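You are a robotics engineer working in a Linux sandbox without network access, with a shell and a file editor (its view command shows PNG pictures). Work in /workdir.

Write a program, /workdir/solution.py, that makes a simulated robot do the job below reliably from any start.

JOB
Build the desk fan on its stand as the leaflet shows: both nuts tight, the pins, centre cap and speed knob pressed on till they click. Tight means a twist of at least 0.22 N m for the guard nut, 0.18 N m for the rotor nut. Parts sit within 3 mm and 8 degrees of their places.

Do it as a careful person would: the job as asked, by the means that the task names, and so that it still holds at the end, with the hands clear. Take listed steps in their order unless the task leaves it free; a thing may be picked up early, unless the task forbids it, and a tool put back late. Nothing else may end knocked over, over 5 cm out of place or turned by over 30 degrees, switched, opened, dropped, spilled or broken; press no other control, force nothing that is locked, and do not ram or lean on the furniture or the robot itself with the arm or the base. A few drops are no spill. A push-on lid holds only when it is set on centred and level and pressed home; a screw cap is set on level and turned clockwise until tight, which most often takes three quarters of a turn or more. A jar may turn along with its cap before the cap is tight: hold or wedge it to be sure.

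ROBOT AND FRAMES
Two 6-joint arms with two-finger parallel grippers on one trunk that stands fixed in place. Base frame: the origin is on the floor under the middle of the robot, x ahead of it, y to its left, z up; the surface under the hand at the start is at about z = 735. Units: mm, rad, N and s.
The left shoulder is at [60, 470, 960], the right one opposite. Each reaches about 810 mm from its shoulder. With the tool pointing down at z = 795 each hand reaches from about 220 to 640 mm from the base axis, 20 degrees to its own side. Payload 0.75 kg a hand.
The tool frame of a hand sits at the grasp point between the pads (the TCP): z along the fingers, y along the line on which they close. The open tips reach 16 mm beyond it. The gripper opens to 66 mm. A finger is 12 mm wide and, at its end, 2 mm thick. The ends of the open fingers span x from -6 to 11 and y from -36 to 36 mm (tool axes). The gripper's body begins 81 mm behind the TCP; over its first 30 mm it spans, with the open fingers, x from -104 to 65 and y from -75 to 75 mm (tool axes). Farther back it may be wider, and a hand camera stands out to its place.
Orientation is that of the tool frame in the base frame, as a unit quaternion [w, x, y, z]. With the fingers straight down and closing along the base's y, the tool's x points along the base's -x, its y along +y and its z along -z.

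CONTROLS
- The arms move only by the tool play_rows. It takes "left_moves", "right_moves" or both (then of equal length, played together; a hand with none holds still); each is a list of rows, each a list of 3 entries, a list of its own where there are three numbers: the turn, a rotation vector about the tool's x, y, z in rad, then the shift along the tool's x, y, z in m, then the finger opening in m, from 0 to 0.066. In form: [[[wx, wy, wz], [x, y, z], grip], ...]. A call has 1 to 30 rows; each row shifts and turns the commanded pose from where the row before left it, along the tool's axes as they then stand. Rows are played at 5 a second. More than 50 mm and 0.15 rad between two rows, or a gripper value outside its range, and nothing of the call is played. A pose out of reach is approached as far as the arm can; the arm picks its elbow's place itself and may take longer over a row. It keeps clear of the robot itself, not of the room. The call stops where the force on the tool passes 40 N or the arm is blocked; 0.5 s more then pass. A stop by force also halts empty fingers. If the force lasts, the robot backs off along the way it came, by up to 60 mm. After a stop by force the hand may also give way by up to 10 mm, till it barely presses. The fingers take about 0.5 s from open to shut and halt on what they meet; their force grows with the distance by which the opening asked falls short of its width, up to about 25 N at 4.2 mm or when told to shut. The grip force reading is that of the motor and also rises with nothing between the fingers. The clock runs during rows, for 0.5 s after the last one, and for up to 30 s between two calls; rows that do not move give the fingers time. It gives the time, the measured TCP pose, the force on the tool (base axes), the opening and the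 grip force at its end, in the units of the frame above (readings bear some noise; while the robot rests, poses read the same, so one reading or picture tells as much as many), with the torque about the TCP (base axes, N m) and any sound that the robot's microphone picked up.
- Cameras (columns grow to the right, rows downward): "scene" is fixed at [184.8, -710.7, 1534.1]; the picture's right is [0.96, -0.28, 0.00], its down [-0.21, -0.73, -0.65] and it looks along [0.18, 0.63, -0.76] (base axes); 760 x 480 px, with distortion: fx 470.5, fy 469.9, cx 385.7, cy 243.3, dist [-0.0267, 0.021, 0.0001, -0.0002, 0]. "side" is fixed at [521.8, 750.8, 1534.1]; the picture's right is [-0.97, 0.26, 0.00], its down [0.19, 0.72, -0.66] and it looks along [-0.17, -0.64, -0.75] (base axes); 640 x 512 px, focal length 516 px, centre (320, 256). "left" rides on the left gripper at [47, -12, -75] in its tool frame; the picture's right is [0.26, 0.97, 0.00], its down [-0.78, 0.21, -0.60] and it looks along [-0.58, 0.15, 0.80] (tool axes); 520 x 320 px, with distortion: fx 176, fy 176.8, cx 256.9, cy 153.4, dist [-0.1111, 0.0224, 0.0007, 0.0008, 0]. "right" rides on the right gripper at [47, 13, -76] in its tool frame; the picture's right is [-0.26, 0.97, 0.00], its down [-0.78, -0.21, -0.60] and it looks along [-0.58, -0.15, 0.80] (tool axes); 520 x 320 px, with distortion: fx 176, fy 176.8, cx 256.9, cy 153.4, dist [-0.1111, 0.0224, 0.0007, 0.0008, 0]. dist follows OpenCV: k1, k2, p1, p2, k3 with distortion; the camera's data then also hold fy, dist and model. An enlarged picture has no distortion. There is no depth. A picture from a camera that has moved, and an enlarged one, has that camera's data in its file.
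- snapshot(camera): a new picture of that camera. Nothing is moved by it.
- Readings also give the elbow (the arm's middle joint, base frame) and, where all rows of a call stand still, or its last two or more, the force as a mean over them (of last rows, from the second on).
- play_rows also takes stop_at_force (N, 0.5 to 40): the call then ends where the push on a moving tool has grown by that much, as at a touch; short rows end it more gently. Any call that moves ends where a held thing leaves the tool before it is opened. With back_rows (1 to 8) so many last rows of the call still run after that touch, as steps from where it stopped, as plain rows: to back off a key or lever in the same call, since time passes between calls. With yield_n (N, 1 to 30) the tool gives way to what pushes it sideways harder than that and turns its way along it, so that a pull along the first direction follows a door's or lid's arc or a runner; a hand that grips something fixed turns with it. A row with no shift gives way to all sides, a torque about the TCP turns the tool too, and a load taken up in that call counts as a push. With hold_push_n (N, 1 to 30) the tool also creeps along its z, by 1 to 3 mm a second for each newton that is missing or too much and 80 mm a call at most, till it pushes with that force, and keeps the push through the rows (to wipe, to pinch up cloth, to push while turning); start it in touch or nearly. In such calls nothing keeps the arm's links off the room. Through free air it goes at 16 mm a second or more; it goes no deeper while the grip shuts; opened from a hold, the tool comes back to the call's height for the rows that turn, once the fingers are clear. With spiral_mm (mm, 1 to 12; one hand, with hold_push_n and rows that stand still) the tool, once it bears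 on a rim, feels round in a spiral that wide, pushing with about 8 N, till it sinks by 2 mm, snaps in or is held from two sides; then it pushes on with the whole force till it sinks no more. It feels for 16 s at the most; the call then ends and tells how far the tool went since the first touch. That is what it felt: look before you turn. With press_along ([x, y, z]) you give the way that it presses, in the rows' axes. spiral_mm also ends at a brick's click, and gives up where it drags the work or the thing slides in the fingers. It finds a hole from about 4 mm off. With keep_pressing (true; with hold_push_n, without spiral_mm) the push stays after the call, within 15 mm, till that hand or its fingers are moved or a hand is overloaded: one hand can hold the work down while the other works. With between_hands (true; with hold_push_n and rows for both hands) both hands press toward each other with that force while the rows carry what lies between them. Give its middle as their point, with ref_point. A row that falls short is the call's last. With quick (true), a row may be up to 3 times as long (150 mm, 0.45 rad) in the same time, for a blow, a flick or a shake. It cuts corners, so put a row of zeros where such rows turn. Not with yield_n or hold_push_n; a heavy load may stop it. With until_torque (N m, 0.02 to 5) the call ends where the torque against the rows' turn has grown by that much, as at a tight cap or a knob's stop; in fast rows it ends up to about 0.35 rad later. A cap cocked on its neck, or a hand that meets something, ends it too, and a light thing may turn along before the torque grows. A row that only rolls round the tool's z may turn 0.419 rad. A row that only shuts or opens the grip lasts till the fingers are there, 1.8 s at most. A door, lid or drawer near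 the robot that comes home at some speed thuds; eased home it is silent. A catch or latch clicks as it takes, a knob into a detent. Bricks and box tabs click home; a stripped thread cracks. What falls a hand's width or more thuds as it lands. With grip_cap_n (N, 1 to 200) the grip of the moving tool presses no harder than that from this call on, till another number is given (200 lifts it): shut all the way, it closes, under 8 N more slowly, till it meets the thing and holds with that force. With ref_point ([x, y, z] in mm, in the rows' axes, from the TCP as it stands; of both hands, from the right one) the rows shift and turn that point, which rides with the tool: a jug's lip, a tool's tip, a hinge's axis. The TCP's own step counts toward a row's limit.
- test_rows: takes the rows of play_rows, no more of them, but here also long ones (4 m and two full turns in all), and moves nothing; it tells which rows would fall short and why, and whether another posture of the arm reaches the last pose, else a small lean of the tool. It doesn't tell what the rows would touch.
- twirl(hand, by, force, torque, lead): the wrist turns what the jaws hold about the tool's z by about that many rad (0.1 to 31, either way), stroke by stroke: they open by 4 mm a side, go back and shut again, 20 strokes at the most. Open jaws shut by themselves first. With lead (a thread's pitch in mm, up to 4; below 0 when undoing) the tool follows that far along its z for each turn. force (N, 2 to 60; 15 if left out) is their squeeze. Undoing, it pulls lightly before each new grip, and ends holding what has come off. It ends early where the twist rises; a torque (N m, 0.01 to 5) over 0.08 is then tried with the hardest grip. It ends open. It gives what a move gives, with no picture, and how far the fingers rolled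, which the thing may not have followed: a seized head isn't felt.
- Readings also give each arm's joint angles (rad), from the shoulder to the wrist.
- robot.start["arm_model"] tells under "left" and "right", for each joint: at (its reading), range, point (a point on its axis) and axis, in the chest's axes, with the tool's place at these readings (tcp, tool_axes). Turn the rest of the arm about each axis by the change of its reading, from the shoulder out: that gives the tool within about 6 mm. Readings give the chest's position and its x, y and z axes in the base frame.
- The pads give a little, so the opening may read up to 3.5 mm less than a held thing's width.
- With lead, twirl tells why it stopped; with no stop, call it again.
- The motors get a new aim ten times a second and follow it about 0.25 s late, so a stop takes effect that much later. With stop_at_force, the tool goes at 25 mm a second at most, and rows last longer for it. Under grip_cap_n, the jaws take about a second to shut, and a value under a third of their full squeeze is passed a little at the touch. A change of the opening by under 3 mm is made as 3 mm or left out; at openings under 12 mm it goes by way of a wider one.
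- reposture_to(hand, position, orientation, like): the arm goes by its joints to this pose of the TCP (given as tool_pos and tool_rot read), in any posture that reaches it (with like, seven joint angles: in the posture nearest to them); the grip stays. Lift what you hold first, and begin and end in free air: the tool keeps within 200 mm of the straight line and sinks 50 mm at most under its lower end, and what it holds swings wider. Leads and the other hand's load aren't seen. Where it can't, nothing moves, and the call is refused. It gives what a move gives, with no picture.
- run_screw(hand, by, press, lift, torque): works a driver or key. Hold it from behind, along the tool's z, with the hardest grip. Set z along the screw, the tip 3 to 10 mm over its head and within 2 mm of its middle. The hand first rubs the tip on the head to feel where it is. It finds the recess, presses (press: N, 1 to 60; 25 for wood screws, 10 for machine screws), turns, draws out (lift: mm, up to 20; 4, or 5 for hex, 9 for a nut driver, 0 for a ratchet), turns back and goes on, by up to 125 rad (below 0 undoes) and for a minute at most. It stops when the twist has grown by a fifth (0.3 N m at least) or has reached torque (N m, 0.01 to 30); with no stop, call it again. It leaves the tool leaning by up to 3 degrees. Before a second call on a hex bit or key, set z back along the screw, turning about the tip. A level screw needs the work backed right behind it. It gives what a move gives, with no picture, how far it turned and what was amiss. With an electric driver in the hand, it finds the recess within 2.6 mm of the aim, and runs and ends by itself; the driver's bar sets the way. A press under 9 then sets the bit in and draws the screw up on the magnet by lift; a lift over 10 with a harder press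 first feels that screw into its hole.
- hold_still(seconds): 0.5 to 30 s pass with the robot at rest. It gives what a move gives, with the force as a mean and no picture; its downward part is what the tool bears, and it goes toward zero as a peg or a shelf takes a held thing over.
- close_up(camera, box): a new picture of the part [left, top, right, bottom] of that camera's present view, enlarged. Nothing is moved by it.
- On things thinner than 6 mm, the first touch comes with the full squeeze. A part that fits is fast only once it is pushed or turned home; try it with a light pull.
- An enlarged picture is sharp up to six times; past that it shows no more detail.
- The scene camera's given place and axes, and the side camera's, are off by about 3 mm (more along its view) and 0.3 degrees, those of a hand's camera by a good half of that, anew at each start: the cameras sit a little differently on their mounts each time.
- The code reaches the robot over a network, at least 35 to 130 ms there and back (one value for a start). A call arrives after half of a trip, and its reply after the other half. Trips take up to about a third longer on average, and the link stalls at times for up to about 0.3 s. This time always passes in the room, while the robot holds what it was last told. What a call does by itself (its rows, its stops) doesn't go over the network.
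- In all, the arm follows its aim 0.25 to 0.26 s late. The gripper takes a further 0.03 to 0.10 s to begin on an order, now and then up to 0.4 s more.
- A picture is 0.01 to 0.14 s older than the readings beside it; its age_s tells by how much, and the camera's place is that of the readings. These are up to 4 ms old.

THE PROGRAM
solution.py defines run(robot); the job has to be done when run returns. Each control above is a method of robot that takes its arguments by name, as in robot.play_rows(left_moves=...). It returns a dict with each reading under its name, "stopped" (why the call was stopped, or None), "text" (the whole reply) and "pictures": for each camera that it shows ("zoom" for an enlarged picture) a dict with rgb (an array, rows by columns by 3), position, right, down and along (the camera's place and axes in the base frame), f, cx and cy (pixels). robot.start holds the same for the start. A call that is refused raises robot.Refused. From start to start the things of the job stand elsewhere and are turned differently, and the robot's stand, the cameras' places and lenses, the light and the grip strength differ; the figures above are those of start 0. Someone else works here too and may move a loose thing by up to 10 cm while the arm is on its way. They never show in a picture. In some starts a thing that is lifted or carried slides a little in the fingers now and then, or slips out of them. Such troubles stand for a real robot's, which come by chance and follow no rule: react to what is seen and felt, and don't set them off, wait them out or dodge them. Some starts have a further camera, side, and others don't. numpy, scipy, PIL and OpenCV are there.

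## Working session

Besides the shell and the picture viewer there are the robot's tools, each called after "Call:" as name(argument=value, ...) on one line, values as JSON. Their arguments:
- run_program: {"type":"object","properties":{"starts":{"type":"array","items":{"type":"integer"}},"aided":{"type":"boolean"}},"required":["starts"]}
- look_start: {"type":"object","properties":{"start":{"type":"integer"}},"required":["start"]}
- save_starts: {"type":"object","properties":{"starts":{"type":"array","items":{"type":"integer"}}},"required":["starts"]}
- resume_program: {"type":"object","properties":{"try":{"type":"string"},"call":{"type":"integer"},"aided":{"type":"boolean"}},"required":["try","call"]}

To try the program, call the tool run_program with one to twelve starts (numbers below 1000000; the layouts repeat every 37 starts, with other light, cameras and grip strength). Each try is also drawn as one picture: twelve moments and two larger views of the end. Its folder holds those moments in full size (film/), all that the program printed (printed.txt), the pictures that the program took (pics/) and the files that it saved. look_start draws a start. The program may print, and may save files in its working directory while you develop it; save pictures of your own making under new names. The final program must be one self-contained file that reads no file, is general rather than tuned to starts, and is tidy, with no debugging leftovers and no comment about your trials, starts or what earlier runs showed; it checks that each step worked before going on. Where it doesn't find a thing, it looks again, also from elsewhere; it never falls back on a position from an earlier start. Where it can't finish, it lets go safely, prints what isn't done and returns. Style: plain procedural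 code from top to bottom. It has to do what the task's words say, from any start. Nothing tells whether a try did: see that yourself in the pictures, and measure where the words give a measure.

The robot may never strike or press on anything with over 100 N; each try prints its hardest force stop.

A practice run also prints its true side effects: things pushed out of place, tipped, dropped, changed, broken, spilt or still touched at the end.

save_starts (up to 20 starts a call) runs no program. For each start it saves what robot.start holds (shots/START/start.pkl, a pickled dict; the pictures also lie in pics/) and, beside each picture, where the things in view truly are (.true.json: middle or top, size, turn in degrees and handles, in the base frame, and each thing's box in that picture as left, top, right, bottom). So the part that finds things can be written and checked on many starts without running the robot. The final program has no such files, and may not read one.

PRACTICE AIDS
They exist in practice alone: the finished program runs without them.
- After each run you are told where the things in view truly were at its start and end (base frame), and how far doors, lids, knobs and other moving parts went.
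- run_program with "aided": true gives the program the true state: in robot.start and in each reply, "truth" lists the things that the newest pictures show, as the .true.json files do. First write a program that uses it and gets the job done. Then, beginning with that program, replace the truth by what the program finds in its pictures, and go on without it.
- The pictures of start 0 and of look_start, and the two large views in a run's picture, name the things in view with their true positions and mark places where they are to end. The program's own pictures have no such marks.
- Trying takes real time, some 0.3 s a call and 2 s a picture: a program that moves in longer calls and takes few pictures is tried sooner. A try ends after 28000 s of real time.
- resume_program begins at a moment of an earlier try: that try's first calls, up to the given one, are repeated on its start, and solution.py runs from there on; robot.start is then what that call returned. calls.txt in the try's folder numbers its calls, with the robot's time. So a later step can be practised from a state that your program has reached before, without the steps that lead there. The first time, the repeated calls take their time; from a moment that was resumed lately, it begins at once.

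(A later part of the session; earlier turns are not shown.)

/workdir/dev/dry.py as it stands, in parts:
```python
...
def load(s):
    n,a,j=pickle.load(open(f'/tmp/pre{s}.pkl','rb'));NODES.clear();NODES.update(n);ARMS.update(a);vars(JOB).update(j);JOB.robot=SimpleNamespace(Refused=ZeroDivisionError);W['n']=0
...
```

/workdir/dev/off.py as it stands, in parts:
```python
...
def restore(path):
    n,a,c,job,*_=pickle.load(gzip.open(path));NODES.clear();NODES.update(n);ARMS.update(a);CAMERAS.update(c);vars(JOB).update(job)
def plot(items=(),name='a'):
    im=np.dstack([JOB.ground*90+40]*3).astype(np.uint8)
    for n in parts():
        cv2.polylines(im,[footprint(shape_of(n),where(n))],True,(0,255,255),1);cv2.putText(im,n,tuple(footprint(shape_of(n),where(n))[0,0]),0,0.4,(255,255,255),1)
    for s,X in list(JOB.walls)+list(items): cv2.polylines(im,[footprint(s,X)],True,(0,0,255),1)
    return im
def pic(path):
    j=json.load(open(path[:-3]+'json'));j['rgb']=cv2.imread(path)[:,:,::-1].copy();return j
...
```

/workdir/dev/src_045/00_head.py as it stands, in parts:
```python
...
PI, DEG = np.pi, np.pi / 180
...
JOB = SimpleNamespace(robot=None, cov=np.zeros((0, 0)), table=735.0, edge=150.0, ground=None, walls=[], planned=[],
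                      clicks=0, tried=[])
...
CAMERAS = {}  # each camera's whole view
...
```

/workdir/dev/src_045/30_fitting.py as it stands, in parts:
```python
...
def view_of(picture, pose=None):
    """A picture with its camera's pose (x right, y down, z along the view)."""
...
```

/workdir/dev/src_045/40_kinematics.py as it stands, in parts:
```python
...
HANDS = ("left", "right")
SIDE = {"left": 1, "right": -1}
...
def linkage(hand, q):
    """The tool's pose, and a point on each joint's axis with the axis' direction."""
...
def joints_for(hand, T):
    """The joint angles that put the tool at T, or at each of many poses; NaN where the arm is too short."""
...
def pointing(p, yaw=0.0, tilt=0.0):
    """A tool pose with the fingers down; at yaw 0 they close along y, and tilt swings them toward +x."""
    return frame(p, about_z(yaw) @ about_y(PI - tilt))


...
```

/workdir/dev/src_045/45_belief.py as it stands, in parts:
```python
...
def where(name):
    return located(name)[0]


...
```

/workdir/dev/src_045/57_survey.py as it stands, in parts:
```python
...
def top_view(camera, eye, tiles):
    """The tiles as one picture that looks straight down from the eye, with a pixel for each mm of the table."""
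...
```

```bash
cd /workdir && echo '#### 13'; RUN=045 dev/S 13 "===== hub" 40; echo '#### 16';  RUN=045 dev/S 16 "SITE" 60; echo '#### 44';  RUN=045 dev/S 44 "SITE" 90
```

```text
#### 13
===== hub
PLAN hub left cost 0.13 True [322.  97. 856.] tilt [0. 0.]
grip hub 51.0 [-0.86 -0.51 -0.43]
lined up True hub rel [ -0.19  -0.12 169.9 ] [  0.1   0.3 -90.1]
pushed hub rel [  0.53   0.69 160.24] [  0.1  -0.2 -89.9]
load hub rel [  0.68   0.42 160.2 ] [  0.2  -0.2 -89.9] [ 0.8  39.3   0.21]
lined up True hub rel [  0.47   0.3  138.37] [  0.2  -0.  -90.1]
pushed hub rel [ -0.51  -0.41 130.81] [ -0.3   0.1 -89.8]
load hub rel [ -0.28  -0.01 130.77] [ -0.3   0.1 -90. ] [0.28 9.87 0.27]
down hub rel [ -0.03  -0.36 120.47] [ -0.1   0.  -90.1]
DONE hub rel [ -0.21  -0.28 120.7 ] [  0.2  -0.1 -90.1] [ 0.35 -0.2   0.2 ] [True, True, True]
===== blade 1
PLAN blade 1 left cost 0.95 True [324. 114. 860.] tilt [15. 15.]
grip blade 1 10.2 [-0.09  1.02 -0.46]
lined up True blade 1 rel [ 16.81  -0.47 139.4 ] [0.3 0.2 0.2]
pushed blade 1 rel [ 17.13  -1.75 136.55] [-0.  -0.1 -0.2]
bear 4 [-3.9  1.3  3.8] [-0.87  0.51 -0.76]
load blade 1 rel [ 17.48  -0.43 135.88] [ 0.2 -0.8 -0.6] [ 0.79 11.1   0.99]
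down blade 1 rel [ 16.28  -0.77 126.61] [ 0.1 -0.  -0.1]
bear 3 [-0.8 -0.4  1.8] [-0.05  1.16 -1.18]
DONE blade 1 rel [ 16.68   0.37 125.15] [0.2 1.9 0.1] [0.65 0.36 1.89] [True, True, True]
===== blade 2
PLAN blade 2 left cost 1.21 True [320.  80. 860.] tilt [28. 28.]
grip blade 2 10.2 [-0.31 -0.26 -0.12]
lined up True blade 2 rel [-17.02   0.3  139.87] [  0.4  -0.  179.9]
pushed blade 2 rel [-17.97  -1.34 136.21] [  -0.8   -0.5 -179.9]
load blade 2 rel [-18.07  -0.95 136.67] [  0.9   0.6 179.9] [ 1.15 11.87  0.72]
down blade 2 rel [-20.67  -2.31 135.64] [  -2.3   -1.  -179.7]
bear 3 [0.1 0.3 8.7] [-0.2 -0.  -0. ]
bear 7 [ 2.3 -3.5  4.2] [-2.39  2.17 -5.76]
DONE blade 2 rel [-16.38   0.42 129.91] [ -5.4   0.5 179.4] [0.97 5.11 3.47] [True, True, True]
TROUBLE the blade 2 does not sit right
GONE ['blade 3', 'pin 1']
PLAN blade 2 left cost 0.16 True [320.  79. 860.] tilt [3. 0.]
grip blade 2 10.2 [-0.    0.85  2.83]
TROUBLE the left hand is far from where it should be LOW -13.24494115311768 LOW -25.74396882238682
GONE ['blade 2']
PLAN blade 2 left cost 0.86 True [319.  80. 860.] tilt [0. 0.] SEARCH blade 2 left 0.7378904627120517 253.31727983645297 [-2.73  5.89  5.32 -0.01  0.01 -0.02]
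TROUBLE the blade 2 is not where it was
GONE ['pin 3']
#### 16
SITE [480.72  31.44] -93 -> [350. -40.] -75 cost [18.85   inf 18.65] [0.57]
ASIDE pin 4 right cost 4.79 [ 574. -340.  741.] SEARCH pin 4 right 0.8040999818218569 59.0 [ 0.36 -0.24 -0.98  0.    0.01 -0.  ]
grip pin 4 11.2 [-1.45 -1.05 -0.84]
ASIDE blade 1 left cost 2.72 [654. 314. 735.]
grip blade 1 5.7 [-0.14  1.1   0.8 ] LOW -10.714466281476462
ASIDE pin 2 right cost 5.21 [ 401. -264.  741.] SEARCH pin 2 right 0.14044316144325103 71.0 [ 1.8   2.76 -0.19  0.    0.   -0.49]
TROUBLE the pin 2 is not where it was
GONE ['pin 2'] SITE [478.59  29.96] -93 -> [348. -40.] -75 cost [18.19   inf 18.19] [0.56]
ASIDE blade 4 left cost 2.93 [637. 411. 735.]
grip blade 4 5.7 [-0.02  0.58  0.19] LOW -10.227069219995087
ASIDE front guard left cost inf [348. -40. 869.]
grip stand 30.9 [ 0.13 -0.17 -1.38] slid tip [348.5 -32.9 835. ] w 30.7 F [  5.1  -7.3 -11. ] pre [-0.8 -7.5 16.1] SLID [-0.55 -6.1  -0.07  0.    0.   -0.06]
===== knob
PLAN knob left cost 0.16 True [242. -69. 755.] tilt [0. 0.]
grip knob 25.0 [ 0.53 -0.17  0.96]
lined up True knob rel [   0.39 -112.1    30.9 ] [-0.   0.2 30.2]
pushed knob rel [   1.86 -111.94   28.47] [-0.1 -0.3 30.2]
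bear 4 [-0.4  2.8  7.8] [ 0.  -0.1 -0.2]
  < play_rows stopped in row 5 (left hand): it sank and
bears again, or is held from two sides; the commanded pose is now the measured one ['the left tool wen
spiral knob rel [  -0.12 -112.02   20.36] [ 0.   0.1 30.1]
load knob rel [   0.1  -112.19   20.6 ] [ 1.1  1.8 30.2] [0.13 0.9  2.06]
down knob rel [   0.26 -112.31   21.15] [-0.1  0.1 30.4]
bear 7 [0.2 1.9 8.9] [-0.23  0.7  -0.49]
bear 11 [ 0.  -0.8 15.2] [-0.17  0.59 -0.97]
  < play_rows None ["left hand out of reach, approached as far as the arm can: row 2 (row 2: the arm would meet the robot's body; short by 3.0 mm and 0.0 rad)
bear 15 [-1.3  4.4 14.2] [-0.21  0.71 -0.86]
  < play_rows None ["left hand out of reach, approached as far as the arm can: row 1 (row 1: the arm would meet the robot's body; short by 3.0 mm and 0.0 rad)
bear 19 [-0.2  3.7 14.1] [-0.21  0.71 -0.86]
  < play_rows None ["left hand out of reach, approached as far as the arm can: row 1 (row 1: the arm would meet the robot's body; short by 3.0 mm and 0.0 rad)
bear 23 [-1.7  4.1 14.2] [-0.21  0.71 -0.86]
DONE knob rel [   6.6  -109.99   35.19] [-4.2 -0.8 30.6] [ 6.93 15.49  4.24] [False, True, False]
TROUBLE the knob does not sit right
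GONE []
PLAN knob right cost 0.06 True [243. -70. 755.] tilt [4. 0.] SEARCH knob right 0.343177515397639 52.0 [  5.17  -3.55 -35.14   0.07  -0.03   0.71]
TROUBLE the knob is not where it was
GONE ['knob']
PLAN knob left cost inf True [243. -70. 755.] tilt [0. 0.]
TROUBLE no way to bring the knob to its place
GONE ['knob']
PLAN knob left cost inf True [243. -70. 755.] tilt [0. 0.]
TROUBLE no way to bring the knob to its place
GONE ['knob']
PLAN knob left cost inf True [243. -70. 755.] tilt [0. 0.]
TROUBLE no way to bring the knob to its place
GONE ['knob']
PLAN knob left cost inf True [243. -70. 755.] tilt [0. 0.]
TROUBLE no way to bring the knob to its place end; real 671
#### 44
SITE [ 611.32 -154.17] -77 -> [ 339. -260.] 30 cost [82.4  inf 82.4] [1.19]
ASIDE pin 4 right cost 4.99 [451. -89. 741.] SEARCH pin 4 right 0.8390154985834875 71.0 [ 0.01 -0.03 -0.15  0.   -0.    0.  ]
grip pin 4 11.2 [-1.27 -0.15 -0.12]
ASIDE blade 3 right cost 2.11 [ 598. -300.  735.]
grip blade 3 10.2 [ 1.43 -0.13  0.07]
ASIDE blade 1 right cost 7.15 [ 744. -511.  735.]
grip blade 1 5.5 [-1.7  -0.65  0.41] LOW -13.366933794850638
grip stand 31.0 [-0.41 -0.9  -0.97] slid tip [ 339.4 -262.1  839.7] w 30.8 F [ 10.    3.8 -13.3] pre [-2.5  1.6  8.1] SLID [-2.34  1.19 -0.06  0.    0.   -0.06]
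===== knob
PLAN knob right cost 0.03 True [ 403. -355.  755.] tilt [0. 0.]
grip knob 25.0 [-0.42  0.43  0.36]
lined up True knob rel [  -0.15 -111.93   29.79] [  0.2  -0.1 -75.1]
pushed knob rel [   0.19 -112.17   22.53] [  0.1   0.1 -74.9]
load knob rel [  -0.15 -112.24   22.46] [ -1.    1.7 -74.8] [0.21 2.76 1.85]
down knob rel [   2.3  -112.77   21.48] [  0.1  -0.4 -75. ]
bear 7 [-1.6 -0.7 10.4] [-0.13 -0.31 -0.47]
bear 11 [-1.6  0.4 15.8] [-0.05 -0.55 -1.25]
  < play_rows None ['heard: snap']
bear 15 [-0.3  1.2 19.7] [-0.49 -0.27 -1.65]
DONE knob rel [  -0.09 -112.08   20.35] [  0.1   0.6 -74.5] [0.09 0.65 0.6 ] [True, False, True]
===== rear guard
ASIDE blade 2 right cost 1.72 [ 511. -189.  735.]
grip blade 2 5.5 [ 0.05 -0.54 -0.01]
ASIDE hub right cost 7.57 [ 526. -115.  735.]
grip hub 50.8 [ 1.04 -0.6   1.06]
PLAN rear guard left cost 5.98 False [725. 186. 735.] tilt [38. 38.]
grip rear guard 3.5 [0.29 0.23 1.11]
PLAN rear guard left cost 7.36 False [726. 186. 735.] tilt [38. 38.]
grip rear guard 3.5 [0.12 0.07 0.48]
PLAN rear guard left cost 8.87 False [725. 185. 735.] tilt [38. 38.]
grip rear guard 3.5 [-0.81  0.87 -0.94]
PLAN rear guard left cost 10.37 False [725. 186. 735.] tilt [38. 38.]
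grip rear guard 3.5 [-1.07 -0.03 -0.57]
TROUBLE no way to bring the rear guard to its place
GONE []
PLAN rear guard left cost 6.28 False [726. 185. 735.] tilt [38. 38.]
grip rear guard 3.5 [-0.32  0.34 -0.24]
PLAN rear guard left cost 7.39 False [725. 185. 735.] tilt [38. 38.]
grip rear guard 2.8 [-0.2  -0.29  0.76]
PLAN rear guard left cost 8.89 False [726. 186. 735.] tilt [38. 38.]
grip rear guard 2.8 [-0.77 -0.31 -0.65]
PLAN rear guard left cost 10.41 False [725. 185. 735.] tilt [38. 38.]
grip rear guard 2.5 [ 0.31 -0.12  1.53]
TROUBLE no way to bring the rear guard to its place
GONE []
PLAN rear guard left cost 6.09 False [725. 185. 735.] tilt [38. 38.]
grip rear guard 3.5 [ 0.45 -0.19  0.79]
PLAN rear guard left cost 7.55 False [726. 186. 735.] tilt [38. 38.]
grip rear guard 3.5 [-0.56  1.08 -0.41]
PLAN rear guard left cost 9.09 False [726. 185. 735.] tilt [38. 38.]
grip rear guard 3.5 [-0.15 -0.13 -0.71]
PLAN rear guard left cost 10.63 False [726. 186. 735.] tilt [38. 38.]
grip rear guard 3.5 [ 0.64 -0.01  0.65]
TROUBLE no way to bring the rear guard to its place
GONE []
PLAN rear guard left cost 7.52 False [750. 261. 735.] tilt [38. 38.]
grip rear guard 3.5 [-0.06  0.63  0.19]
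PLAN rear guard left cost 7.52 False [750. 261. 735.] tilt [38. 38.]
grip rear guard 3.5 [ 0.76 -0.84  1.08]
PLAN rear guard left cost 9.01 False [750. 261. 735.] tilt [38. 38.]
grip rear guard 3.5 [-0.96 -0.36 -0.43]
PLAN rear guard left cost 10.52 False [750. 260. 735.] tilt [38. 38.]
grip rear guard 3.5 [-0.9   0.19 -0.02]
TROUBLE no way to bring the rear guard to its place
GONE []
PLAN rear guard left cost 7.52 False [750. 261. 735.] tilt [38. 38.]
grip rear guard 3.5 [-0.07  1.29  1.32]
PLAN rear guard left cost 7.58 False [751. 260. 735.] tilt [38. 38.]
grip rear guard 3.5 [-1.84 -0.6  -1.01]
PLAN rear guard left cost 9.09 False [751. 260. 735.] tilt [38. 38.]
grip rear guard 3.5 [ 0.59 -1.09  1.35]
PLAN rear guard left cost 10.59 False [751. 261. 735.] tilt [38. 38.]
grip rear guard 3.5 [-0.73  0.04  0.16]
TROUBLE no way to bring the rear guard to its place
GONE []
PLAN rear guard left cost 6.18 False [750. 261. 735.] tilt [38. 38.]
grip rear guard 3.5 [ 0.11 -0.09  0.8 ]
PLAN rear guard left cost 7.53 False [751. 260. 735.] tilt [38. 38.]
grip rear guard 3.5 [0.53 0.25 0.54]
PLAN rear guard left cost 9.03 False [750. 261. 735.] tilt [38. 38.]
grip rear guard 3.5 [-1.98  1.68 -1.16]
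PLAN rear guard left cost 10.51 False [751. 260. 735.] tilt [38. 38.]
grip rear guard 3.5 [-0.63 -0.19 -0.41]
TROUBLE no way to bring the rear guard to its place end; real 1125
```

```bash
cd /workdir && export OMP_NUM_THREADS=1 && cat dev/src/57_survey.py && cat > /tmp/b.py <<'E'
import sys;sys.path.insert(0,'/workdir/dev')
from off import *
ims=[]
for r in ('045_start44','033_start7'):
    restore(f'/workdir/runs/{r}/ck_survey.pkl.gz');print(JOB.edge,list(CAMERAS));ims.append(plot())
cv2.imwrite('/workdir/view/a.png',np.vstack(ims))
E
python /tmp/b.py
```

```text
# ---------------------------------------------------------------- finding the parts on the table

CORNER, CELL, CELLS = np.array([150, -640]), np.array([350, 272]), (2, 5)  # the table is searched cell by cell
GRID = np.moveaxis(np.indices(CELL * CELLS), 0, -1) + CORNER
# kind: how many there are; a mark (place, ring radius, colour, radius and colour of a ring around it); yaws to try
LOOKS = {"stand": (1, (0, 0, 96), 15, "dark", 31, "white", np.arange(18) * 20),
         "rear guard": (1, (0, 0, 43), 89, "white", 116, "wood", np.arange(6) * 15),
         "front guard": (1, (0, 0, 16), 89, "white", 116, "wood", np.arange(6) * 15),
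         "rack": (1, (0, 0, 18), 14, "black", 72, "wood", np.arange(9) * 20),
         "cover": (1, (0, 0, 15), 21, "teal", 36, "wood", [0]),
         "blade": (4, (40, -5, 9), 12, "teal", 30, "wood", np.arange(12) * 30),
         "cap": (1, (0, 0, 10), 14, "teal", 26, "wood", [0]),
         "hub": (1, (0, 0, 18), 22, "white", 36, "wood", np.arange(3) * 30),
         "guard nut": (1, (0, 0, 12), 21, "grey", 34, "wood", [0]),
         "rotor nut": (1, (0, 0, 18), 9, "grey", 21, "wood", [0]),
         "knob": (1, (0, 0, 15), 9, "black", 20, "wood", [0]),
         "spacer": (1, (0, 0, 7), 7.5, "brass", 17, "wood", [0]),
         "pin": (4, (0, 0, 6), 3.5, "orange", 14, "wood", np.arange(8) * 45)}


def grown(mask, by):
    return cv2.distanceTransform(np.uint8(~mask), cv2.DIST_L2, 3) <= by * 1.001


def top_view(camera, eye, tiles):
    """The tiles as one picture that looks straight down from the eye, with a pixel for each mm of the table."""
    points = np.dstack([GRID, np.full(GRID.shape[:2], JOB.table + 8)])
    rgb, inmost = np.zeros(points.shape, np.uint8), np.zeros(GRID.shape[:2])
    for tile in tiles:
        uv = np.float32(project(tile, points))
        inside = np.minimum(uv, tile["size"] - 1 - uv).min(-1)
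        rgb[inside > inmost] = np.maximum(cv2.remap(tile["rgb"], uv, None, cv2.INTER_LINEAR), 1)[inside > inmost]
        inmost = np.maximum(inmost, inside)
    masks = colours_in(rgb)
    bare = masks["wood"] & masks["bright"]
    if camera == "scene":
        JOB.edge = CORNER[0] + np.argmax(bare.mean(1) > 0.4 * bare.mean(1).max())
    return dict(masks, filled=grown(~bare, 2), camera=camera, rgb=rgb, size=(CELL * CELLS)[::-1], dist=None,
                pose=frame(eye, np.array([[0, 1, 0], [1, 0, 0], [0, 0, -1]])), f=eye[2] - JOB.table - 8,
                centre=(eye[:2] - CORNER)[::-1])


def scan(camera):
    view, tiles = whole_view(camera), []
    eye = view["pose"][:3, 3]
    for cell in np.ndindex(CELLS):
        (x0, y0), (x1, y1) = CORNER + CELL * cell, CORNER + CELL * cell + CELL
        corners = rectangle(x0, x1, y0, y1, JOB.table + 8)
        if camera not in HANDS or norm(corners.mean(0) - eye) < 560:
            tiles.append(zoom(camera, corners, 2))
    return top_view(camera, eye, [tile for tile in tiles if tile])


def colours_in(rgb):
    """A mask for each colour, judged against the table's wood so that the light and the camera do not matter."""
    r, g, b = np.moveaxis(np.log(cv2.blur(np.float32(rgb), (3, 3)) + 6), -1, 0)
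    warm = (r - g > 0.06) & (b - g < -0.15) & (g > 3.7)
    red, blue, light = (x - np.median(np.r_[x[warm], 0]) for x in (r - g, b - g, g))
    plain = (abs(red + 0.25) < 0.13) & (blue > 0.22) & (rgb[..., 1] > 0)
    return {"wood": (abs(red) < 0.1) & (abs(blue) < 0.18) & (light > -1.1),
            "teal": (red < -0.45) & (abs(blue - 0.32) < 0.17), "brass": (blue < -0.2) & (red < 0.3),
            "orange": (red > 0.2) & (blue < 0.05) & (blue > -2.8 * red),
            "white": plain & (light > 0.22), "dark": plain & (light < 0.22),
            "grey": plain & (abs(light + 0.15) < 0.45), "black": plain & (light < -0.35), "bright": light > -0.5}


def ring_mean(mask, radius):
    n = int(radius + 3)
    kernel = np.float32(np.maximum(2 - abs(np.hypot(*np.mgrid[-n:n + 1, -n:n + 1]) - radius), 0))
    return cv2.filter2D(np.float32(mask), -1, kernel / kernel.sum(), borderType=cv2.BORDER_CONSTANT)


def restings(kind):
    """How a part may rest on the table, at the origin. A pin lies, or stands on its head after a fall."""
    if kind == "pin":
        return [frame((0, 0, JOB.table + 6.45), about_y(PI / 2)), frame((0, 0, JOB.table + 11.6), about_y(PI))]
    return [upright(z=JOB.table)]


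def trial_poses(kind):
    """The poses from which a part is searched for, with its mark over the origin."""
    _, mark, *_, yaws = LOOKS[kind]
    usual, *others = (moved(X, -apply(X, mark) * (1, 1, 0)) for X in restings(kind))
    return [upright(yaw=yaw * DEG) @ usual for yaw in yaws] + others


def marks_in(view, kind):
    """Where the kind's mark shows in the top view, the clearest first."""
    _, mark, inner, colour, outer, around, _ = LOOKS[kind]
    z = apply(restings(kind)[0], mark)[2]
    scale = view["f"] / (view["pose"][2, 3] - z)
    inside, outside = ring_mean(view[colour], inner * scale), ring_mean(view[around], outer * scale)
    score = cv2.GaussianBlur(inside * (0.4 + outside), (0, 0), 2)
    peaks = (score == cv2.dilate(score, np.ones((int(min(outer, 30)) | 1,) * 2))) & (inside > 0.4) & (outside > 0.22)
    return on_level(view, np.argwhere(peaks)[np.argsort(-score[peaks]), ::-1], z)


def pose_at(view, kind, seed, screen):
    """The best fit of a part of that kind that has its mark near the seed, if about half of it shows."""
    _, mark, *_, yaws = LOOKS[kind]
    reach, turn = (28, 28, 1.5) if kind == "rack" else (5, 5, 1.5), np.ptp(yaws[:2]) / 2.5 + 0.1
    fits = []
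    for X in trial_poses(kind):
        arm = X[:3, :3] @ mark
        X, cov = frame(seed - arm, X[:3, :3]), carried(spread(reach, (0.4, 0.4, turn)), -arm)
        start = search(SHAPES[kind], X, cov, [view], screen, 400)
        found = refine(SHAPES[kind], start, X, cov * 2, [view], screen, (4, 3, 2.5, 2.5))
        shown, whole = (sample(SHAPES[kind], found["pose"], view, cover, 1.5)["P"] for cover in (screen, None))
        u, v = np.round(project(view, apply(found["pose"], shown))).astype(int).T
        filled = view["filled"][v, u].sum() / max(len(u), len(whole) / 2, 1)
        fits.append(dict(found, match=found["match"] * filled ** 2 * (0.85 if is_upside_down(X) else 1)))
    return max(fits, key=lambda f: f["match"] * min(f["count"], 20))


def sightings(view, kind, wanted, taken):
    """Up to so many poses of parts of that kind in the top view, apart from the taken pairs of shape and pose."""
    screen, seeds = joined(*taken, *robot_parts(view["camera"])), marks_in(view, kind)
    seeds = seeds[(distances(joined(*taken), seeds) > 4) & (seeds[:, 0] > JOB.edge - 25)]
    found = []
    for seed in seeds[:wanted + 4]:
        if all(norm(apply(f["pose"], LOOKS[kind][1]) - seed) > 20 for f in found):
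            f = pose_at(view, kind, seed, screen)
            say("  seed", kind, seed.round(), round(f["match"], 2), round(f["count"]))  # dev
            found += [f] if f["match"] > 0.6 and f["count"] > 10 else []
        if sum(f["match"] > 0.8 for f in found) == wanted:
            break
    return [f["pose"] for f in sorted(found, key=lambda f: -f["match"])[:wanted]]


244 ['scene', 'right', 'left', 'side']
246 ['scene', 'right', 'left', 'side']
```

View /workdir/view/a.png

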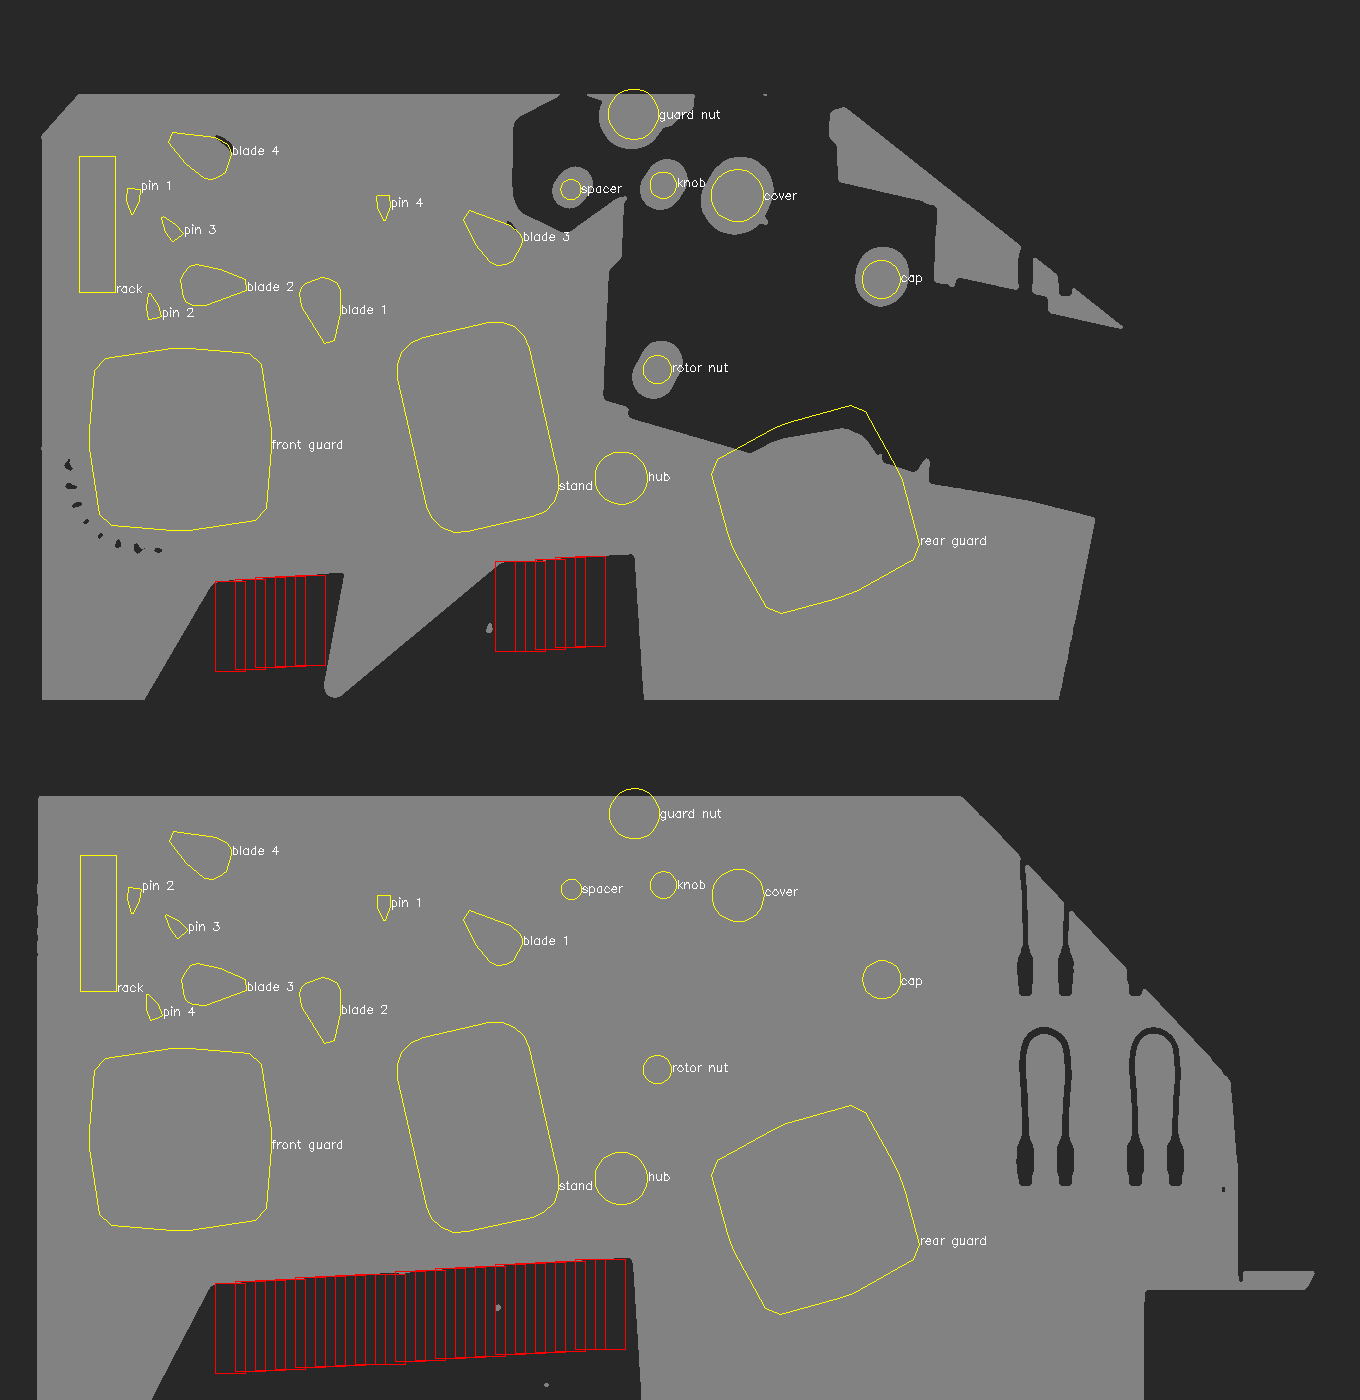

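```bash
cd /workdir && export OMP_NUM_THREADS=1 && cat dev/src/65_finding.py && ls runs/045_start44/pics | head -50 | paste -sd' ' && cat > /tmp/b.py <<'E'
import sys;sys.path.insert(0,'/workdir/dev')
from off import *
run='/workdir/runs/045_start44'
restore(run+'/ck_survey.pkl.gz')
fs=sorted(glob.glob(run+'/pics/*_zoom.png'))[:40];ims=[]
for cam in ('scene','side'):
    X=where(cam+' camera');t=[]
    for f in fs:
        j=json.load(open(f[:-3]+'json'))
        if norm(np.array(j['position'])-X[:3,3])<20: t.append(view_of(pic(f),X))
        elif t: break
    v=top_view(cam,X[:3,3],t[:10]);ims.append(np.hstack([v['rgb'][:,:,::-1],np.dstack([v['wood'],v['bright'],v['wood']&v['bright']]).astype(np.uint8)*255]))
cv2.imwrite('/workdir/view/a.png',cv2.resize(np.vstack(ims),None,fx=0.6,fy=0.6,interpolation=cv2.INTER_AREA))
E
python /tmp/b.py
```

```text
# ---------------------------------------------------------------- surveying the table

ON_TABLE = spread((1e3, 1e3, 0.1), (0.05, 0.05, 1e3))
PATROL = ((400, -0.95), (380, -0.45), (260, -0.2), (470, -0.7), (470, -0.2), (330, 0.15), (300, -1.1))


def names_of(kind):
    count = LOOKS[kind][0]
    return [kind] if count == 1 else [f"{kind} {k + 1}" for k in range(count)]


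def rest_on_table(name):
    """Takes in that the part rests on the table."""
    X = where(name)
    rest = min(restings(NODES[name]["kind"]), key=lambda Y: abs(lean_of(Y) - lean_of(X)))
    lying = abs(rest[2, 2]) < 0.5
    tip = np.cross(X[:3, 2], unit(X[:3, 2] * [1, 1, 0]) if lying else rest[:3, 2])
    loosen(name, spread(abs(rest[2, 3] - X[2, 3]), norm(tip) / DEG) * (norm(tip) > 6 * DEG))
    pose = frame((*X[:2, 3], rest[2, 3]), rot(tip) @ X[:3, :3])
    pin_down(name, None, pose, spread((1e3, 1e3, 0.2), (2, 2, 1e3)) if lying else ON_TABLE)
    NODES[name]["rest"] = where(name)


def spotted(name, kind, X, camera):
    """Takes in that the camera has shown the part at X."""
    eye = where(camera + " camera")
    sight = unit(apply(inv(eye), X[:3, 3]))
    cov = spread(1.5, 5)
    cov[:3, :3] += np.outer(sight, sight) * 20 ** 2
    if name not in NODES:
        add_node(name, None, X, cov, kind=kind)
    put_node(name, camera + " camera", inv(eye) @ X, cov)
    hang(name, None)
    rest_on_table(name)


def search_near(camera, name, reach, least):
    """Searches round about for a thing on the table, with all that is on it. Gives whether it was found."""
    X, (_, mark, *_, yaws), shape = where(name), LOOKS[NODES[name]["kind"]], shape_of(name)
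    view = zoom(camera, corners_of(name), 3 * reach)
    if view is None:
        return False
    if name == "stand":
        shape = joined(*[(shape_of(other), inv(X) @ where(other)) for other in [name] + mounted()])
    middle, screen = apply(X, mark) * (1, 1, 0), joined(*robot_parts(camera))
    cov = spread((reach, reach, 1.5), (0.5, 0.5, np.ptp(yaws[:2]) / 2.5 + 0.1))
    best = max((fit(shape, moved(Y, middle), cov, [view], screen) for Y in trial_poses(NODES[name]["kind"])),
               key=lambda found: found["match"] * min(found["count"], 100))
    say("SEARCH", name, camera, best["match"], best["count"], gap(X, best["pose"]))  # dev
    if best["match"] > least and best["count"] > 40:
        spotted(name, NODES[name]["kind"], best["pose"], camera)
        return True
    return False


def top_views():
    """Views of the table, first from the fixed cameras and then from the hands; the arms keep out of them."""
    for hand in HANDS:
        park(hand)
    for camera in fixed_cameras():
        yield scan(camera)
    for (radius, heading), hand in itertools.product(PATROL, HANDS):
        heading *= SIDE[hand]
        park(other_hand(hand))
        travel(hand, pointing(apply(upright(*SHOULDER[hand][:2], JOB.table, heading), (radius, 0, 250)), heading), 66)
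        yield scan(hand)


def find(names):
    """Searches the table for these parts, from as many places as it takes. Gives those that it did not find."""
    missing = list(names)
    for view in top_views():
        for kind in LOOKS:
            wanted = [name for name in names_of(kind) if name in missing]
            taken = [(shape_of(name), where(name)) for name in parts() if name not in missing]
            for name, X in zip(wanted, sightings(view, kind, len(wanted), taken) if wanted else ()):
                spotted(name, kind, X, view["camera"])
                missing.remove(name)
        if not missing:
            break
    return missing


def calibrate(hand):
    """Learns how the arm's readings err, by looking at the stand and the guards from several postures."""
    park(other_hand(hand))
    for name, turn, height in (("stand", 0.5, 220), ("stand", -0.5, 280), ("guard", 0.0, 160)):
        if name == "guard":
            name = min(("rear guard", "front guard"), key=lambda n: norm(where(n)[:3, 3] - SHOULDER[hand]))
        target = where(name)[:3, 3]
        heading = np.arctan2(*(target - SHOULDER[hand])[1::-1]) + turn
        poses = [pointing(apply(upright(*target, heading), (-back, 0, height)), heading, tilt * DEG)
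                 for back, tilt in ((90, 0), (140, 10), (200, 15), (270, 25), (340, 30))]
        things = obstacles(hand, standing())
        for T in poses:
            if arm_cost(hand, T, 0) < 1.5 and crowding(hand, T, 66, things, 0) < 0.1:
                travel(hand, T)
                for large in (name, *sorted({"stand", "rear guard", "front guard"} - {name})):
                    look(hand, large)
                break


def map_ground(view):
    """Notes where the table is bare or has only parts on it, and the leaflet's board behind them."""
    free, first = np.uint8(view["wood"]), JOB.edge - CORNER[0]
    for name in parts():
        outline = cv2.convexHull(np.int32(project(view, corners_of(name))))
        cv2.fillConvexPoly(free, outline, 1)
        cv2.polylines(free, [outline], True, 1, 14)
    free = cv2.medianBlur(free, 5)
    free[:first] = 0
    JOB.ground = free
    bulky = cv2.morphologyEx(np.uint8((view["rgb"][..., 0] > 0) & (free == 0)), cv2.MORPH_OPEN, np.ones((25, 25)))
    behind = bulky[first + 300:, ::20]
    foot = np.where(behind.any(0) & (free[first:first + 300, ::20].mean(0) > 0.5), behind.argmax(0), np.nan)
    for k in np.flatnonzero(abs(np.diff(foot)) < 8):
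        wall = new_shape()
        add_block(wall, rectangle(0, 20, -5, 25, 0), (70, 0, 290))
        JOB.walls.append((wall, upright(JOB.edge + 300 + foot[k:k + 2].min(), CORNER[1] + 20 * k, JOB.table)))


def survey():
    for hand in HANDS:
        find_own_fingers(hand)
    large = ["stand", "rear guard", "front guard"]
    missing = find(large)
    if missing:
        raise Trouble("could not find the " + ", ".join(missing))
    for camera, name in itertools.product(fixed_cameras(), large):
        look(camera, name)
    for hand in HANDS:
        calibrate(hand)
    find([name for kind in LOOKS for name in names_of(kind) if name not in large])
    for hand in HANDS:
        park(hand)
    map_ground(scan("scene"))


000_left.json 000_left.png 000_right.json 000_right.png 000_scene.json 000_scene.png 000_side.json 000_side.png 001_zoom.json 001_zoom.png 002_zoom.json 002_zoom.png 006_zoom.json 006_zoom.png 007_zoom.json 007_zoom.png 008_zoom.json 008_zoom.png 009_zoom.json 009_zoom.png 010_zoom.json 010_zoom.png 011_zoom.json 011_zoom.png 012_zoom.json 012_zoom.png 013_zoom.json 013_zoom.png 014_zoom.json 014_zoom.png 015_zoom.json 015_zoom.png 016_zoom.json 016_zoom.png 017_zoom.json 017_zoom.png 018_zoom.json 018_zoom.png 020_zoom.json 020_zoom.png 021_zoom.json 021_zoom.png 022_zoom.json 022_zoom.png 024_zoom.json 024_zoom.png 025_zoom.json 025_zoom.png 026_zoom.json 026_zoom.png
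```

View /workdir/view/a.png

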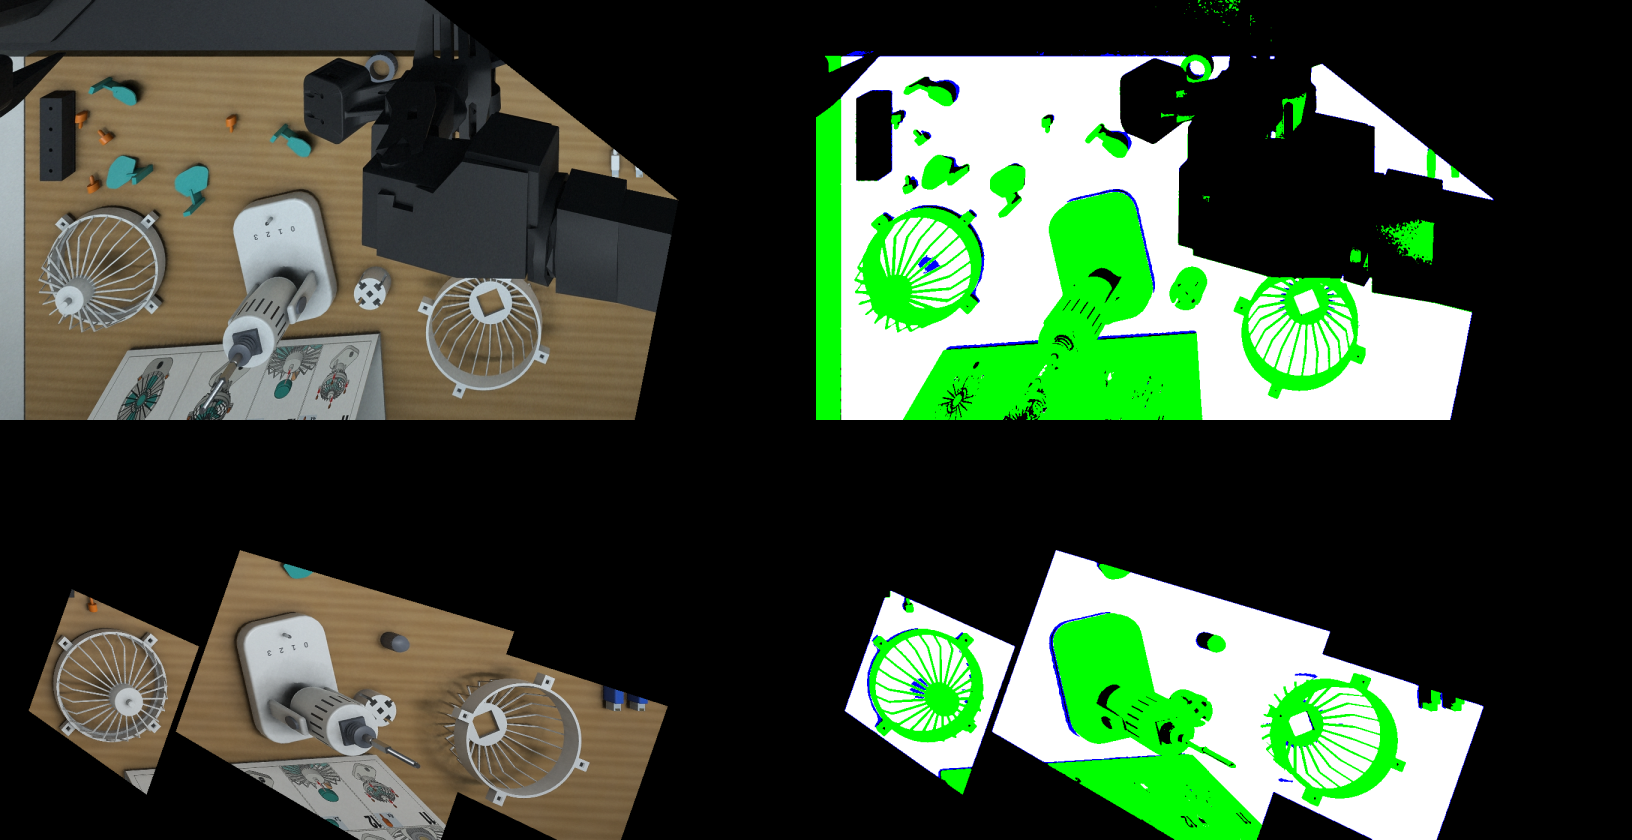

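```bash
cd /workdir && export OMP_NUM_THREADS=1 && cat dev/src/45_belief.py && cat > /tmp/b.py <<'E'
import sys,os;sys.path.insert(0,'/workdir/dev')
from off import *
np.set_printoptions(precision=2,suppress=True,linewidth=200)
seen={}
for d in glob.glob('/workdir/runs/*_start*')+glob.glob('/workdir/shots/*'):
    s=int(d.split('start')[-1].split('/')[-1])
    if os.path.exists(d+'/pics/000_scene.json'): seen[s]=d
for s in sorted(seen):
    j=json.load(open(seen[s]+'/pics/000_scene.json'));p=seen[s]+'/pics/000_side.json'
    print(s,np.array(j['position']).round(),np.array(j['along']),round(j['f']),np.array(json.load(open(p))['position']).round() if os.path.exists(p) else '-')
for h in HANDS:
    q=joints_for(h,pointing((60, 240 * SIDE[h], 735 + 260), -PI / 2 * SIDE[h]));print(q,linkage(h,q)[1])
E
python /tmp/b.py
```

```text
# ---------------------------------------------------------------- where everything is: one Kalman filter
# Each node has a pose in its parent's frame (None is the room). A hand hangs on its arm's six unknown joint
# offsets, a hand camera and a held part on the hand, and a mounted part on the stand.

SLACK = spread(0.8, 0.2)  # what the joint offsets leave unexplained
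SLACK_FADES = 0.7  # rad of joint travel


def add_node(name, parent, pose, cov, **more):
    NODES[name] = {"parent": parent, "pose": pose, "slot": slice(len(JOB.cov), len(JOB.cov) + 6), **more}
    JOB.cov = block_diag(JOB.cov, cov)


def put_node(name, parent, pose, cov):
    """Forgets what was known of the node and begins anew."""
    node = NODES[name]
    node.update(parent=parent, pose=pose)
    JOB.cov[node["slot"]], JOB.cov[:, node["slot"]] = 0, 0
    JOB.cov[node["slot"], node["slot"]] = cov


def located(name):
    """A node's pose in the room, and how the filter's state nudges it."""
    if name is None:
        return np.eye(4), np.zeros((6, len(JOB.cov)))
    node = NODES[name]
    outer, A = located(node["parent"])
    if "hand" in node:
        q = ARMS[node["hand"]]["q"] + node["pose"]
        A[:, node["slot"]] = jacobian(node["hand"], q)
        return tool_at(node["hand"], q), A
    X = outer @ node["pose"]
    A = lever(X[:3, 3] - outer[:3, 3]) @ A
    A[:, node["slot"]] += block_diag(outer[:3, :3], outer[:3, :3])
    return X, A


def where(name):
    return located(name)[0]


def relative(name, other):
    """A node's pose in the room, and how the state nudges it against the other node."""
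    (X, A), (Y, B) = located(name), located(other)
    return X, A - lever(X[:3, 3] - Y[:3, 3]) @ B


def learn(A, info, pull):
    """Takes in a measurement of the nudge A @ state, given as its information and information times value."""
    gain = JOB.cov @ A.T @ np.linalg.inv(np.eye(6) + info @ A @ JOB.cov @ A.T)
    step = gain @ pull
    JOB.cov = JOB.cov - gain @ info @ A @ JOB.cov
    JOB.cov = (JOB.cov + JOB.cov.T) / 2
    for node in NODES.values():
        part = step[node["slot"]]
        node["pose"] = node["pose"] + part if "hand" in node else nudged(node["pose"], part)


def pin_down(name, other, pose, cov):
    """Takes in that a node stands at pose in the other's frame, within cov in that frame's axes."""
    (X, A), Y = relative(name, other), where(other)
    info = np.linalg.inv(turned(cov, Y[:3, :3]))
    learn(A, info, info @ gap(X, Y @ pose))


def hang(name, parent):
    """From now on the node rides with this parent."""
    (X, A), Y, slot = relative(name, parent), where(parent), NODES[name]["slot"]
    F = np.eye(len(JOB.cov))
    F[slot] = block_diag(Y[:3, :3].T, Y[:3, :3].T) @ A
    JOB.cov = F @ JOB.cov @ F.T
    NODES[name].update(parent=parent, pose=inv(Y) @ X)


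def loosen(name, cov):
    """The node may have moved by cov, in its parent's axes."""
    JOB.cov[NODES[name]["slot"], NODES[name]["slot"]] += cov


def take_readings(reply):
    JOB.clicks += any(line.startswith("heard") and "snap" in line for line in reply["text"].split("\n"))
    for hand, arm in ARMS.items():
        q, rough = joints_for(hand, read_pose(reply, hand)), read_joints(reply, hand)
        q = q if abs(q - rough).max() < 0.05 else rough
        keep, node = np.exp(-norm((q - arm["q"]) * [1, 1, 1, 1, 1, 0.5]) / SLACK_FADES), NODES[hand]
        node["pose"] = nudged(np.eye(4), keep * gap(np.eye(4), node["pose"]))
        JOB.cov[node["slot"]] *= keep
        JOB.cov[:, node["slot"]] *= keep
        loosen(hand, (1 - keep ** 2) * SLACK)
        twist = read_pose(reply, hand)[:3, 2] @ reply[hand + "_torque"]
        arm.update(q=q, width=reply[hand + "_grip_width"], twist=twist)
        arm["force"] = np.array(reply[hand + "_force"])  # dev


def begin(robot):
    JOB.robot = robot
    for hand in HANDS:
        T = read_pose(robot.start, hand)
        q = joints_for(hand, T)
        ARMS[hand] = {"q": q, "aim": q + SAG, "side": np.zeros(6), "opening": 66.0}
        at_tips = jacobian(hand, joints_for(hand, pointing((400, 150 * SIDE[hand], JOB.table + 100))))[:3] / 6
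        offsets = np.linalg.inv(np.diag((np.array([2, 2, 2.5, 3, 3, 3]) * DEG) ** -2) + at_tips.T @ at_tips)
        add_node(hand + " arm", None, np.zeros(6), offsets, hand=hand)
        add_node(hand, hand + " arm", np.eye(4), SLACK)
    for name, picture in robot.start["pictures"].items():
        CAMERAS[name] = view_of(picture)
        if name in HANDS:
            mount = inv(read_pose(robot.start, name)) @ CAMERAS[name]["pose"]
            add_node(name + " camera", name, mount, spread(1.8, 0.2))
        else:
            add_node(name + " camera", None, CAMERAS[name]["pose"], spread(4, 0.3))
    take_readings(robot.start)


0 [ 185. -711. 1534.] [ 0.18  0.63 -0.76] 470 [ 522.  751. 1534.]
1 [ 690. -678. 1499.] [-0.26  0.6  -0.75] 526 [ 130.  796. 1499.]
2 [  57. 1086. 1719.] [ 0.32 -0.67 -0.67] 584 [ 176. -791. 1843.]
3 [ 163.  774. 1420.] [ 0.34 -0.71 -0.62] 538 [ 323. -706. 1594.]
4 [  239. -1028.  1586.] [ 0.2   0.77 -0.61] 629 [ 819.  704. 1404.]
5 [ 668. -566. 1587.] [-0.25  0.54 -0.8 ] 454 [ 120.  574. 1715.]
6 [ 331.  774. 1559.] [ 0.06 -0.66 -0.75] 417 [ 713. -483. 1672.]
7 [ -88.  423. 1993.] [ 0.38 -0.41 -0.83] 629 [ 123. -822. 1993.]
8 [ 869. -506. 1622.] [-0.46  0.44 -0.77] 419 [ -136. -1077.  2160.]
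9 [ 218. -791. 1430.] [ 0.25  0.73 -0.63] 509 [ 760. -568. 1645.]
10 [ 129.  758. 1486.] [ 0.23 -0.71 -0.67] 524 [ 311. -898. 1486.]
11 [ 250.  894. 1415.] [ 0.12 -0.73 -0.67] 515 [-262. -737. 1745.]
12 [-135. -697. 1956.] [ 0.33  0.48 -0.81] 629 [ 689.  571. 1688.]
13 [  35.  911. 1416.] [ 0.39 -0.66 -0.64] 489 [ 694.  936. 1416.]
14 [  135. -1009.  1808.] [ 0.19  0.67 -0.72] 629 [ 761.  531. 1620.]
15 [ 187.  940. 1464.] [ 0.26 -0.73 -0.63] 528 [  12. 1554. 1858.]
16 [ 162.  851. 1494.] [ 0.22 -0.65 -0.72] 487 [ 484. -478. 1688.]
17 [-252. -592. 1905.] [ 0.47  0.44 -0.77] 629 [ 642. -526. 1648.]
18 [ 620. -660. 1554.] [-0.23  0.62 -0.75] 426 [  10. -647. 1978.]
19 [  175. -1017.  1541.] [ 0.17  0.81 -0.57] 629 [ 218.  920. 1375.]
37 [ 165.  835. 1407.] [ 0.21 -0.75 -0.63] 494 [ 216. -805. 1407.]
38 [ 748. -428. 1701.] [-0.34  0.41 -0.84] 419 [ 241.  837. 1489.]
41 [ 715. -560. 1548.] [-0.36  0.51 -0.78] 524 [ 122. -845. 1785.]
42 [ 243. -774. 1382.] [ 0.18  0.77 -0.61] 608 [ 796.  803. 1382.]
43 [ 361.  813. 1514.] [ 0.03 -0.7  -0.71] 430 [ 318. 1407. 1970.]
44 [-182.  375. 1460.] [ 0.63 -0.5  -0.6 ] 608 [ 204. -891. 1460.]
46 [  -9.  751. 1905.] [ 0.32 -0.52 -0.79] 629 [ 792. -561. 1635.]
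47 [ 164. -839. 1532.] [ 0.35  0.65 -0.68] 612 [ 795. -783. 2007.]
49 [   8. 1168. 1569.] [ 0.25 -0.8  -0.54] 629 [ 700.  691. 1581.]
51 [ 179. -878. 1395.] [ 0.27  0.75 -0.6 ] 588 [ 211.  758. 1485.]
54 [  57. -488. 1673.] [ 0.31  0.44 -0.84] 447 [ 597. -701. 1475.]
78 [ 314.  673. 1580.] [ 0.08 -0.58 -0.81] 480 [ 211. -765. 1884.]
79 [ 674. -586. 1564.] [-0.26  0.56 -0.78] 456 [-302. -664. 1795.]
80 [ 196. 1138. 1631.] [ 0.16 -0.76 -0.63] 629 [  702. -1367.  1844.]
86 [ 753.  502. 1701.] [-0.39 -0.43 -0.81] 531 [ 136. -562. 1701.]
91 [-185. -656. 1898.] [ 0.4   0.46 -0.79] 629 [ 704. -498. 1644.]
115 [ 697. -569. 1549.] [-0.35  0.53 -0.77] 496 [ 123.  646. 1549.]
116 [ 474. -596. 1619.] [-0.07  0.57 -0.82] 461 [   43. -1317.  1887.]
117 [ 190.   18. 1864.] [ 0.22  0.02 -0.97] 571 [-235. -577. 1881.]
151 [ 272. -614. 1670.] [ 0.12  0.53 -0.84] 510 [ 724.  466. 1692.]
154 [  40. 1132. 1572.] [ 0.3  -0.75 -0.58] 629 [ 781.  806. 1401.]
165 [  -45. -1274.  1932.] [ 0.25  0.72 -0.64] 629 [ 750. -646. 1462.]
202 [  -3.  -10. 1838.] [ 0.36  0.05 -0.93] 607 [  22.  853. 1431.]
[ 1.57 -0.4   2.19  0.    1.35  0.  ] [[  60.    470.    960.  ]
 [  60.    470.    960.  ]
 [  60.    533.01 1259.38]
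 [  60.    240.   1195.  ]
 [  60.    240.   1195.  ]
 [  60.    240.   1195.  ]]
[ 1.57 -0.4   2.19  0.    1.35  0.  ] [[  60.   -470.    960.  ]
 [  60.   -470.    960.  ]
 [  60.   -533.01 1259.38]
 [  60.   -240.   1195.  ]
 [  60.   -240.   1195.  ]
 [  60.   -240.   1195.  ]]
```

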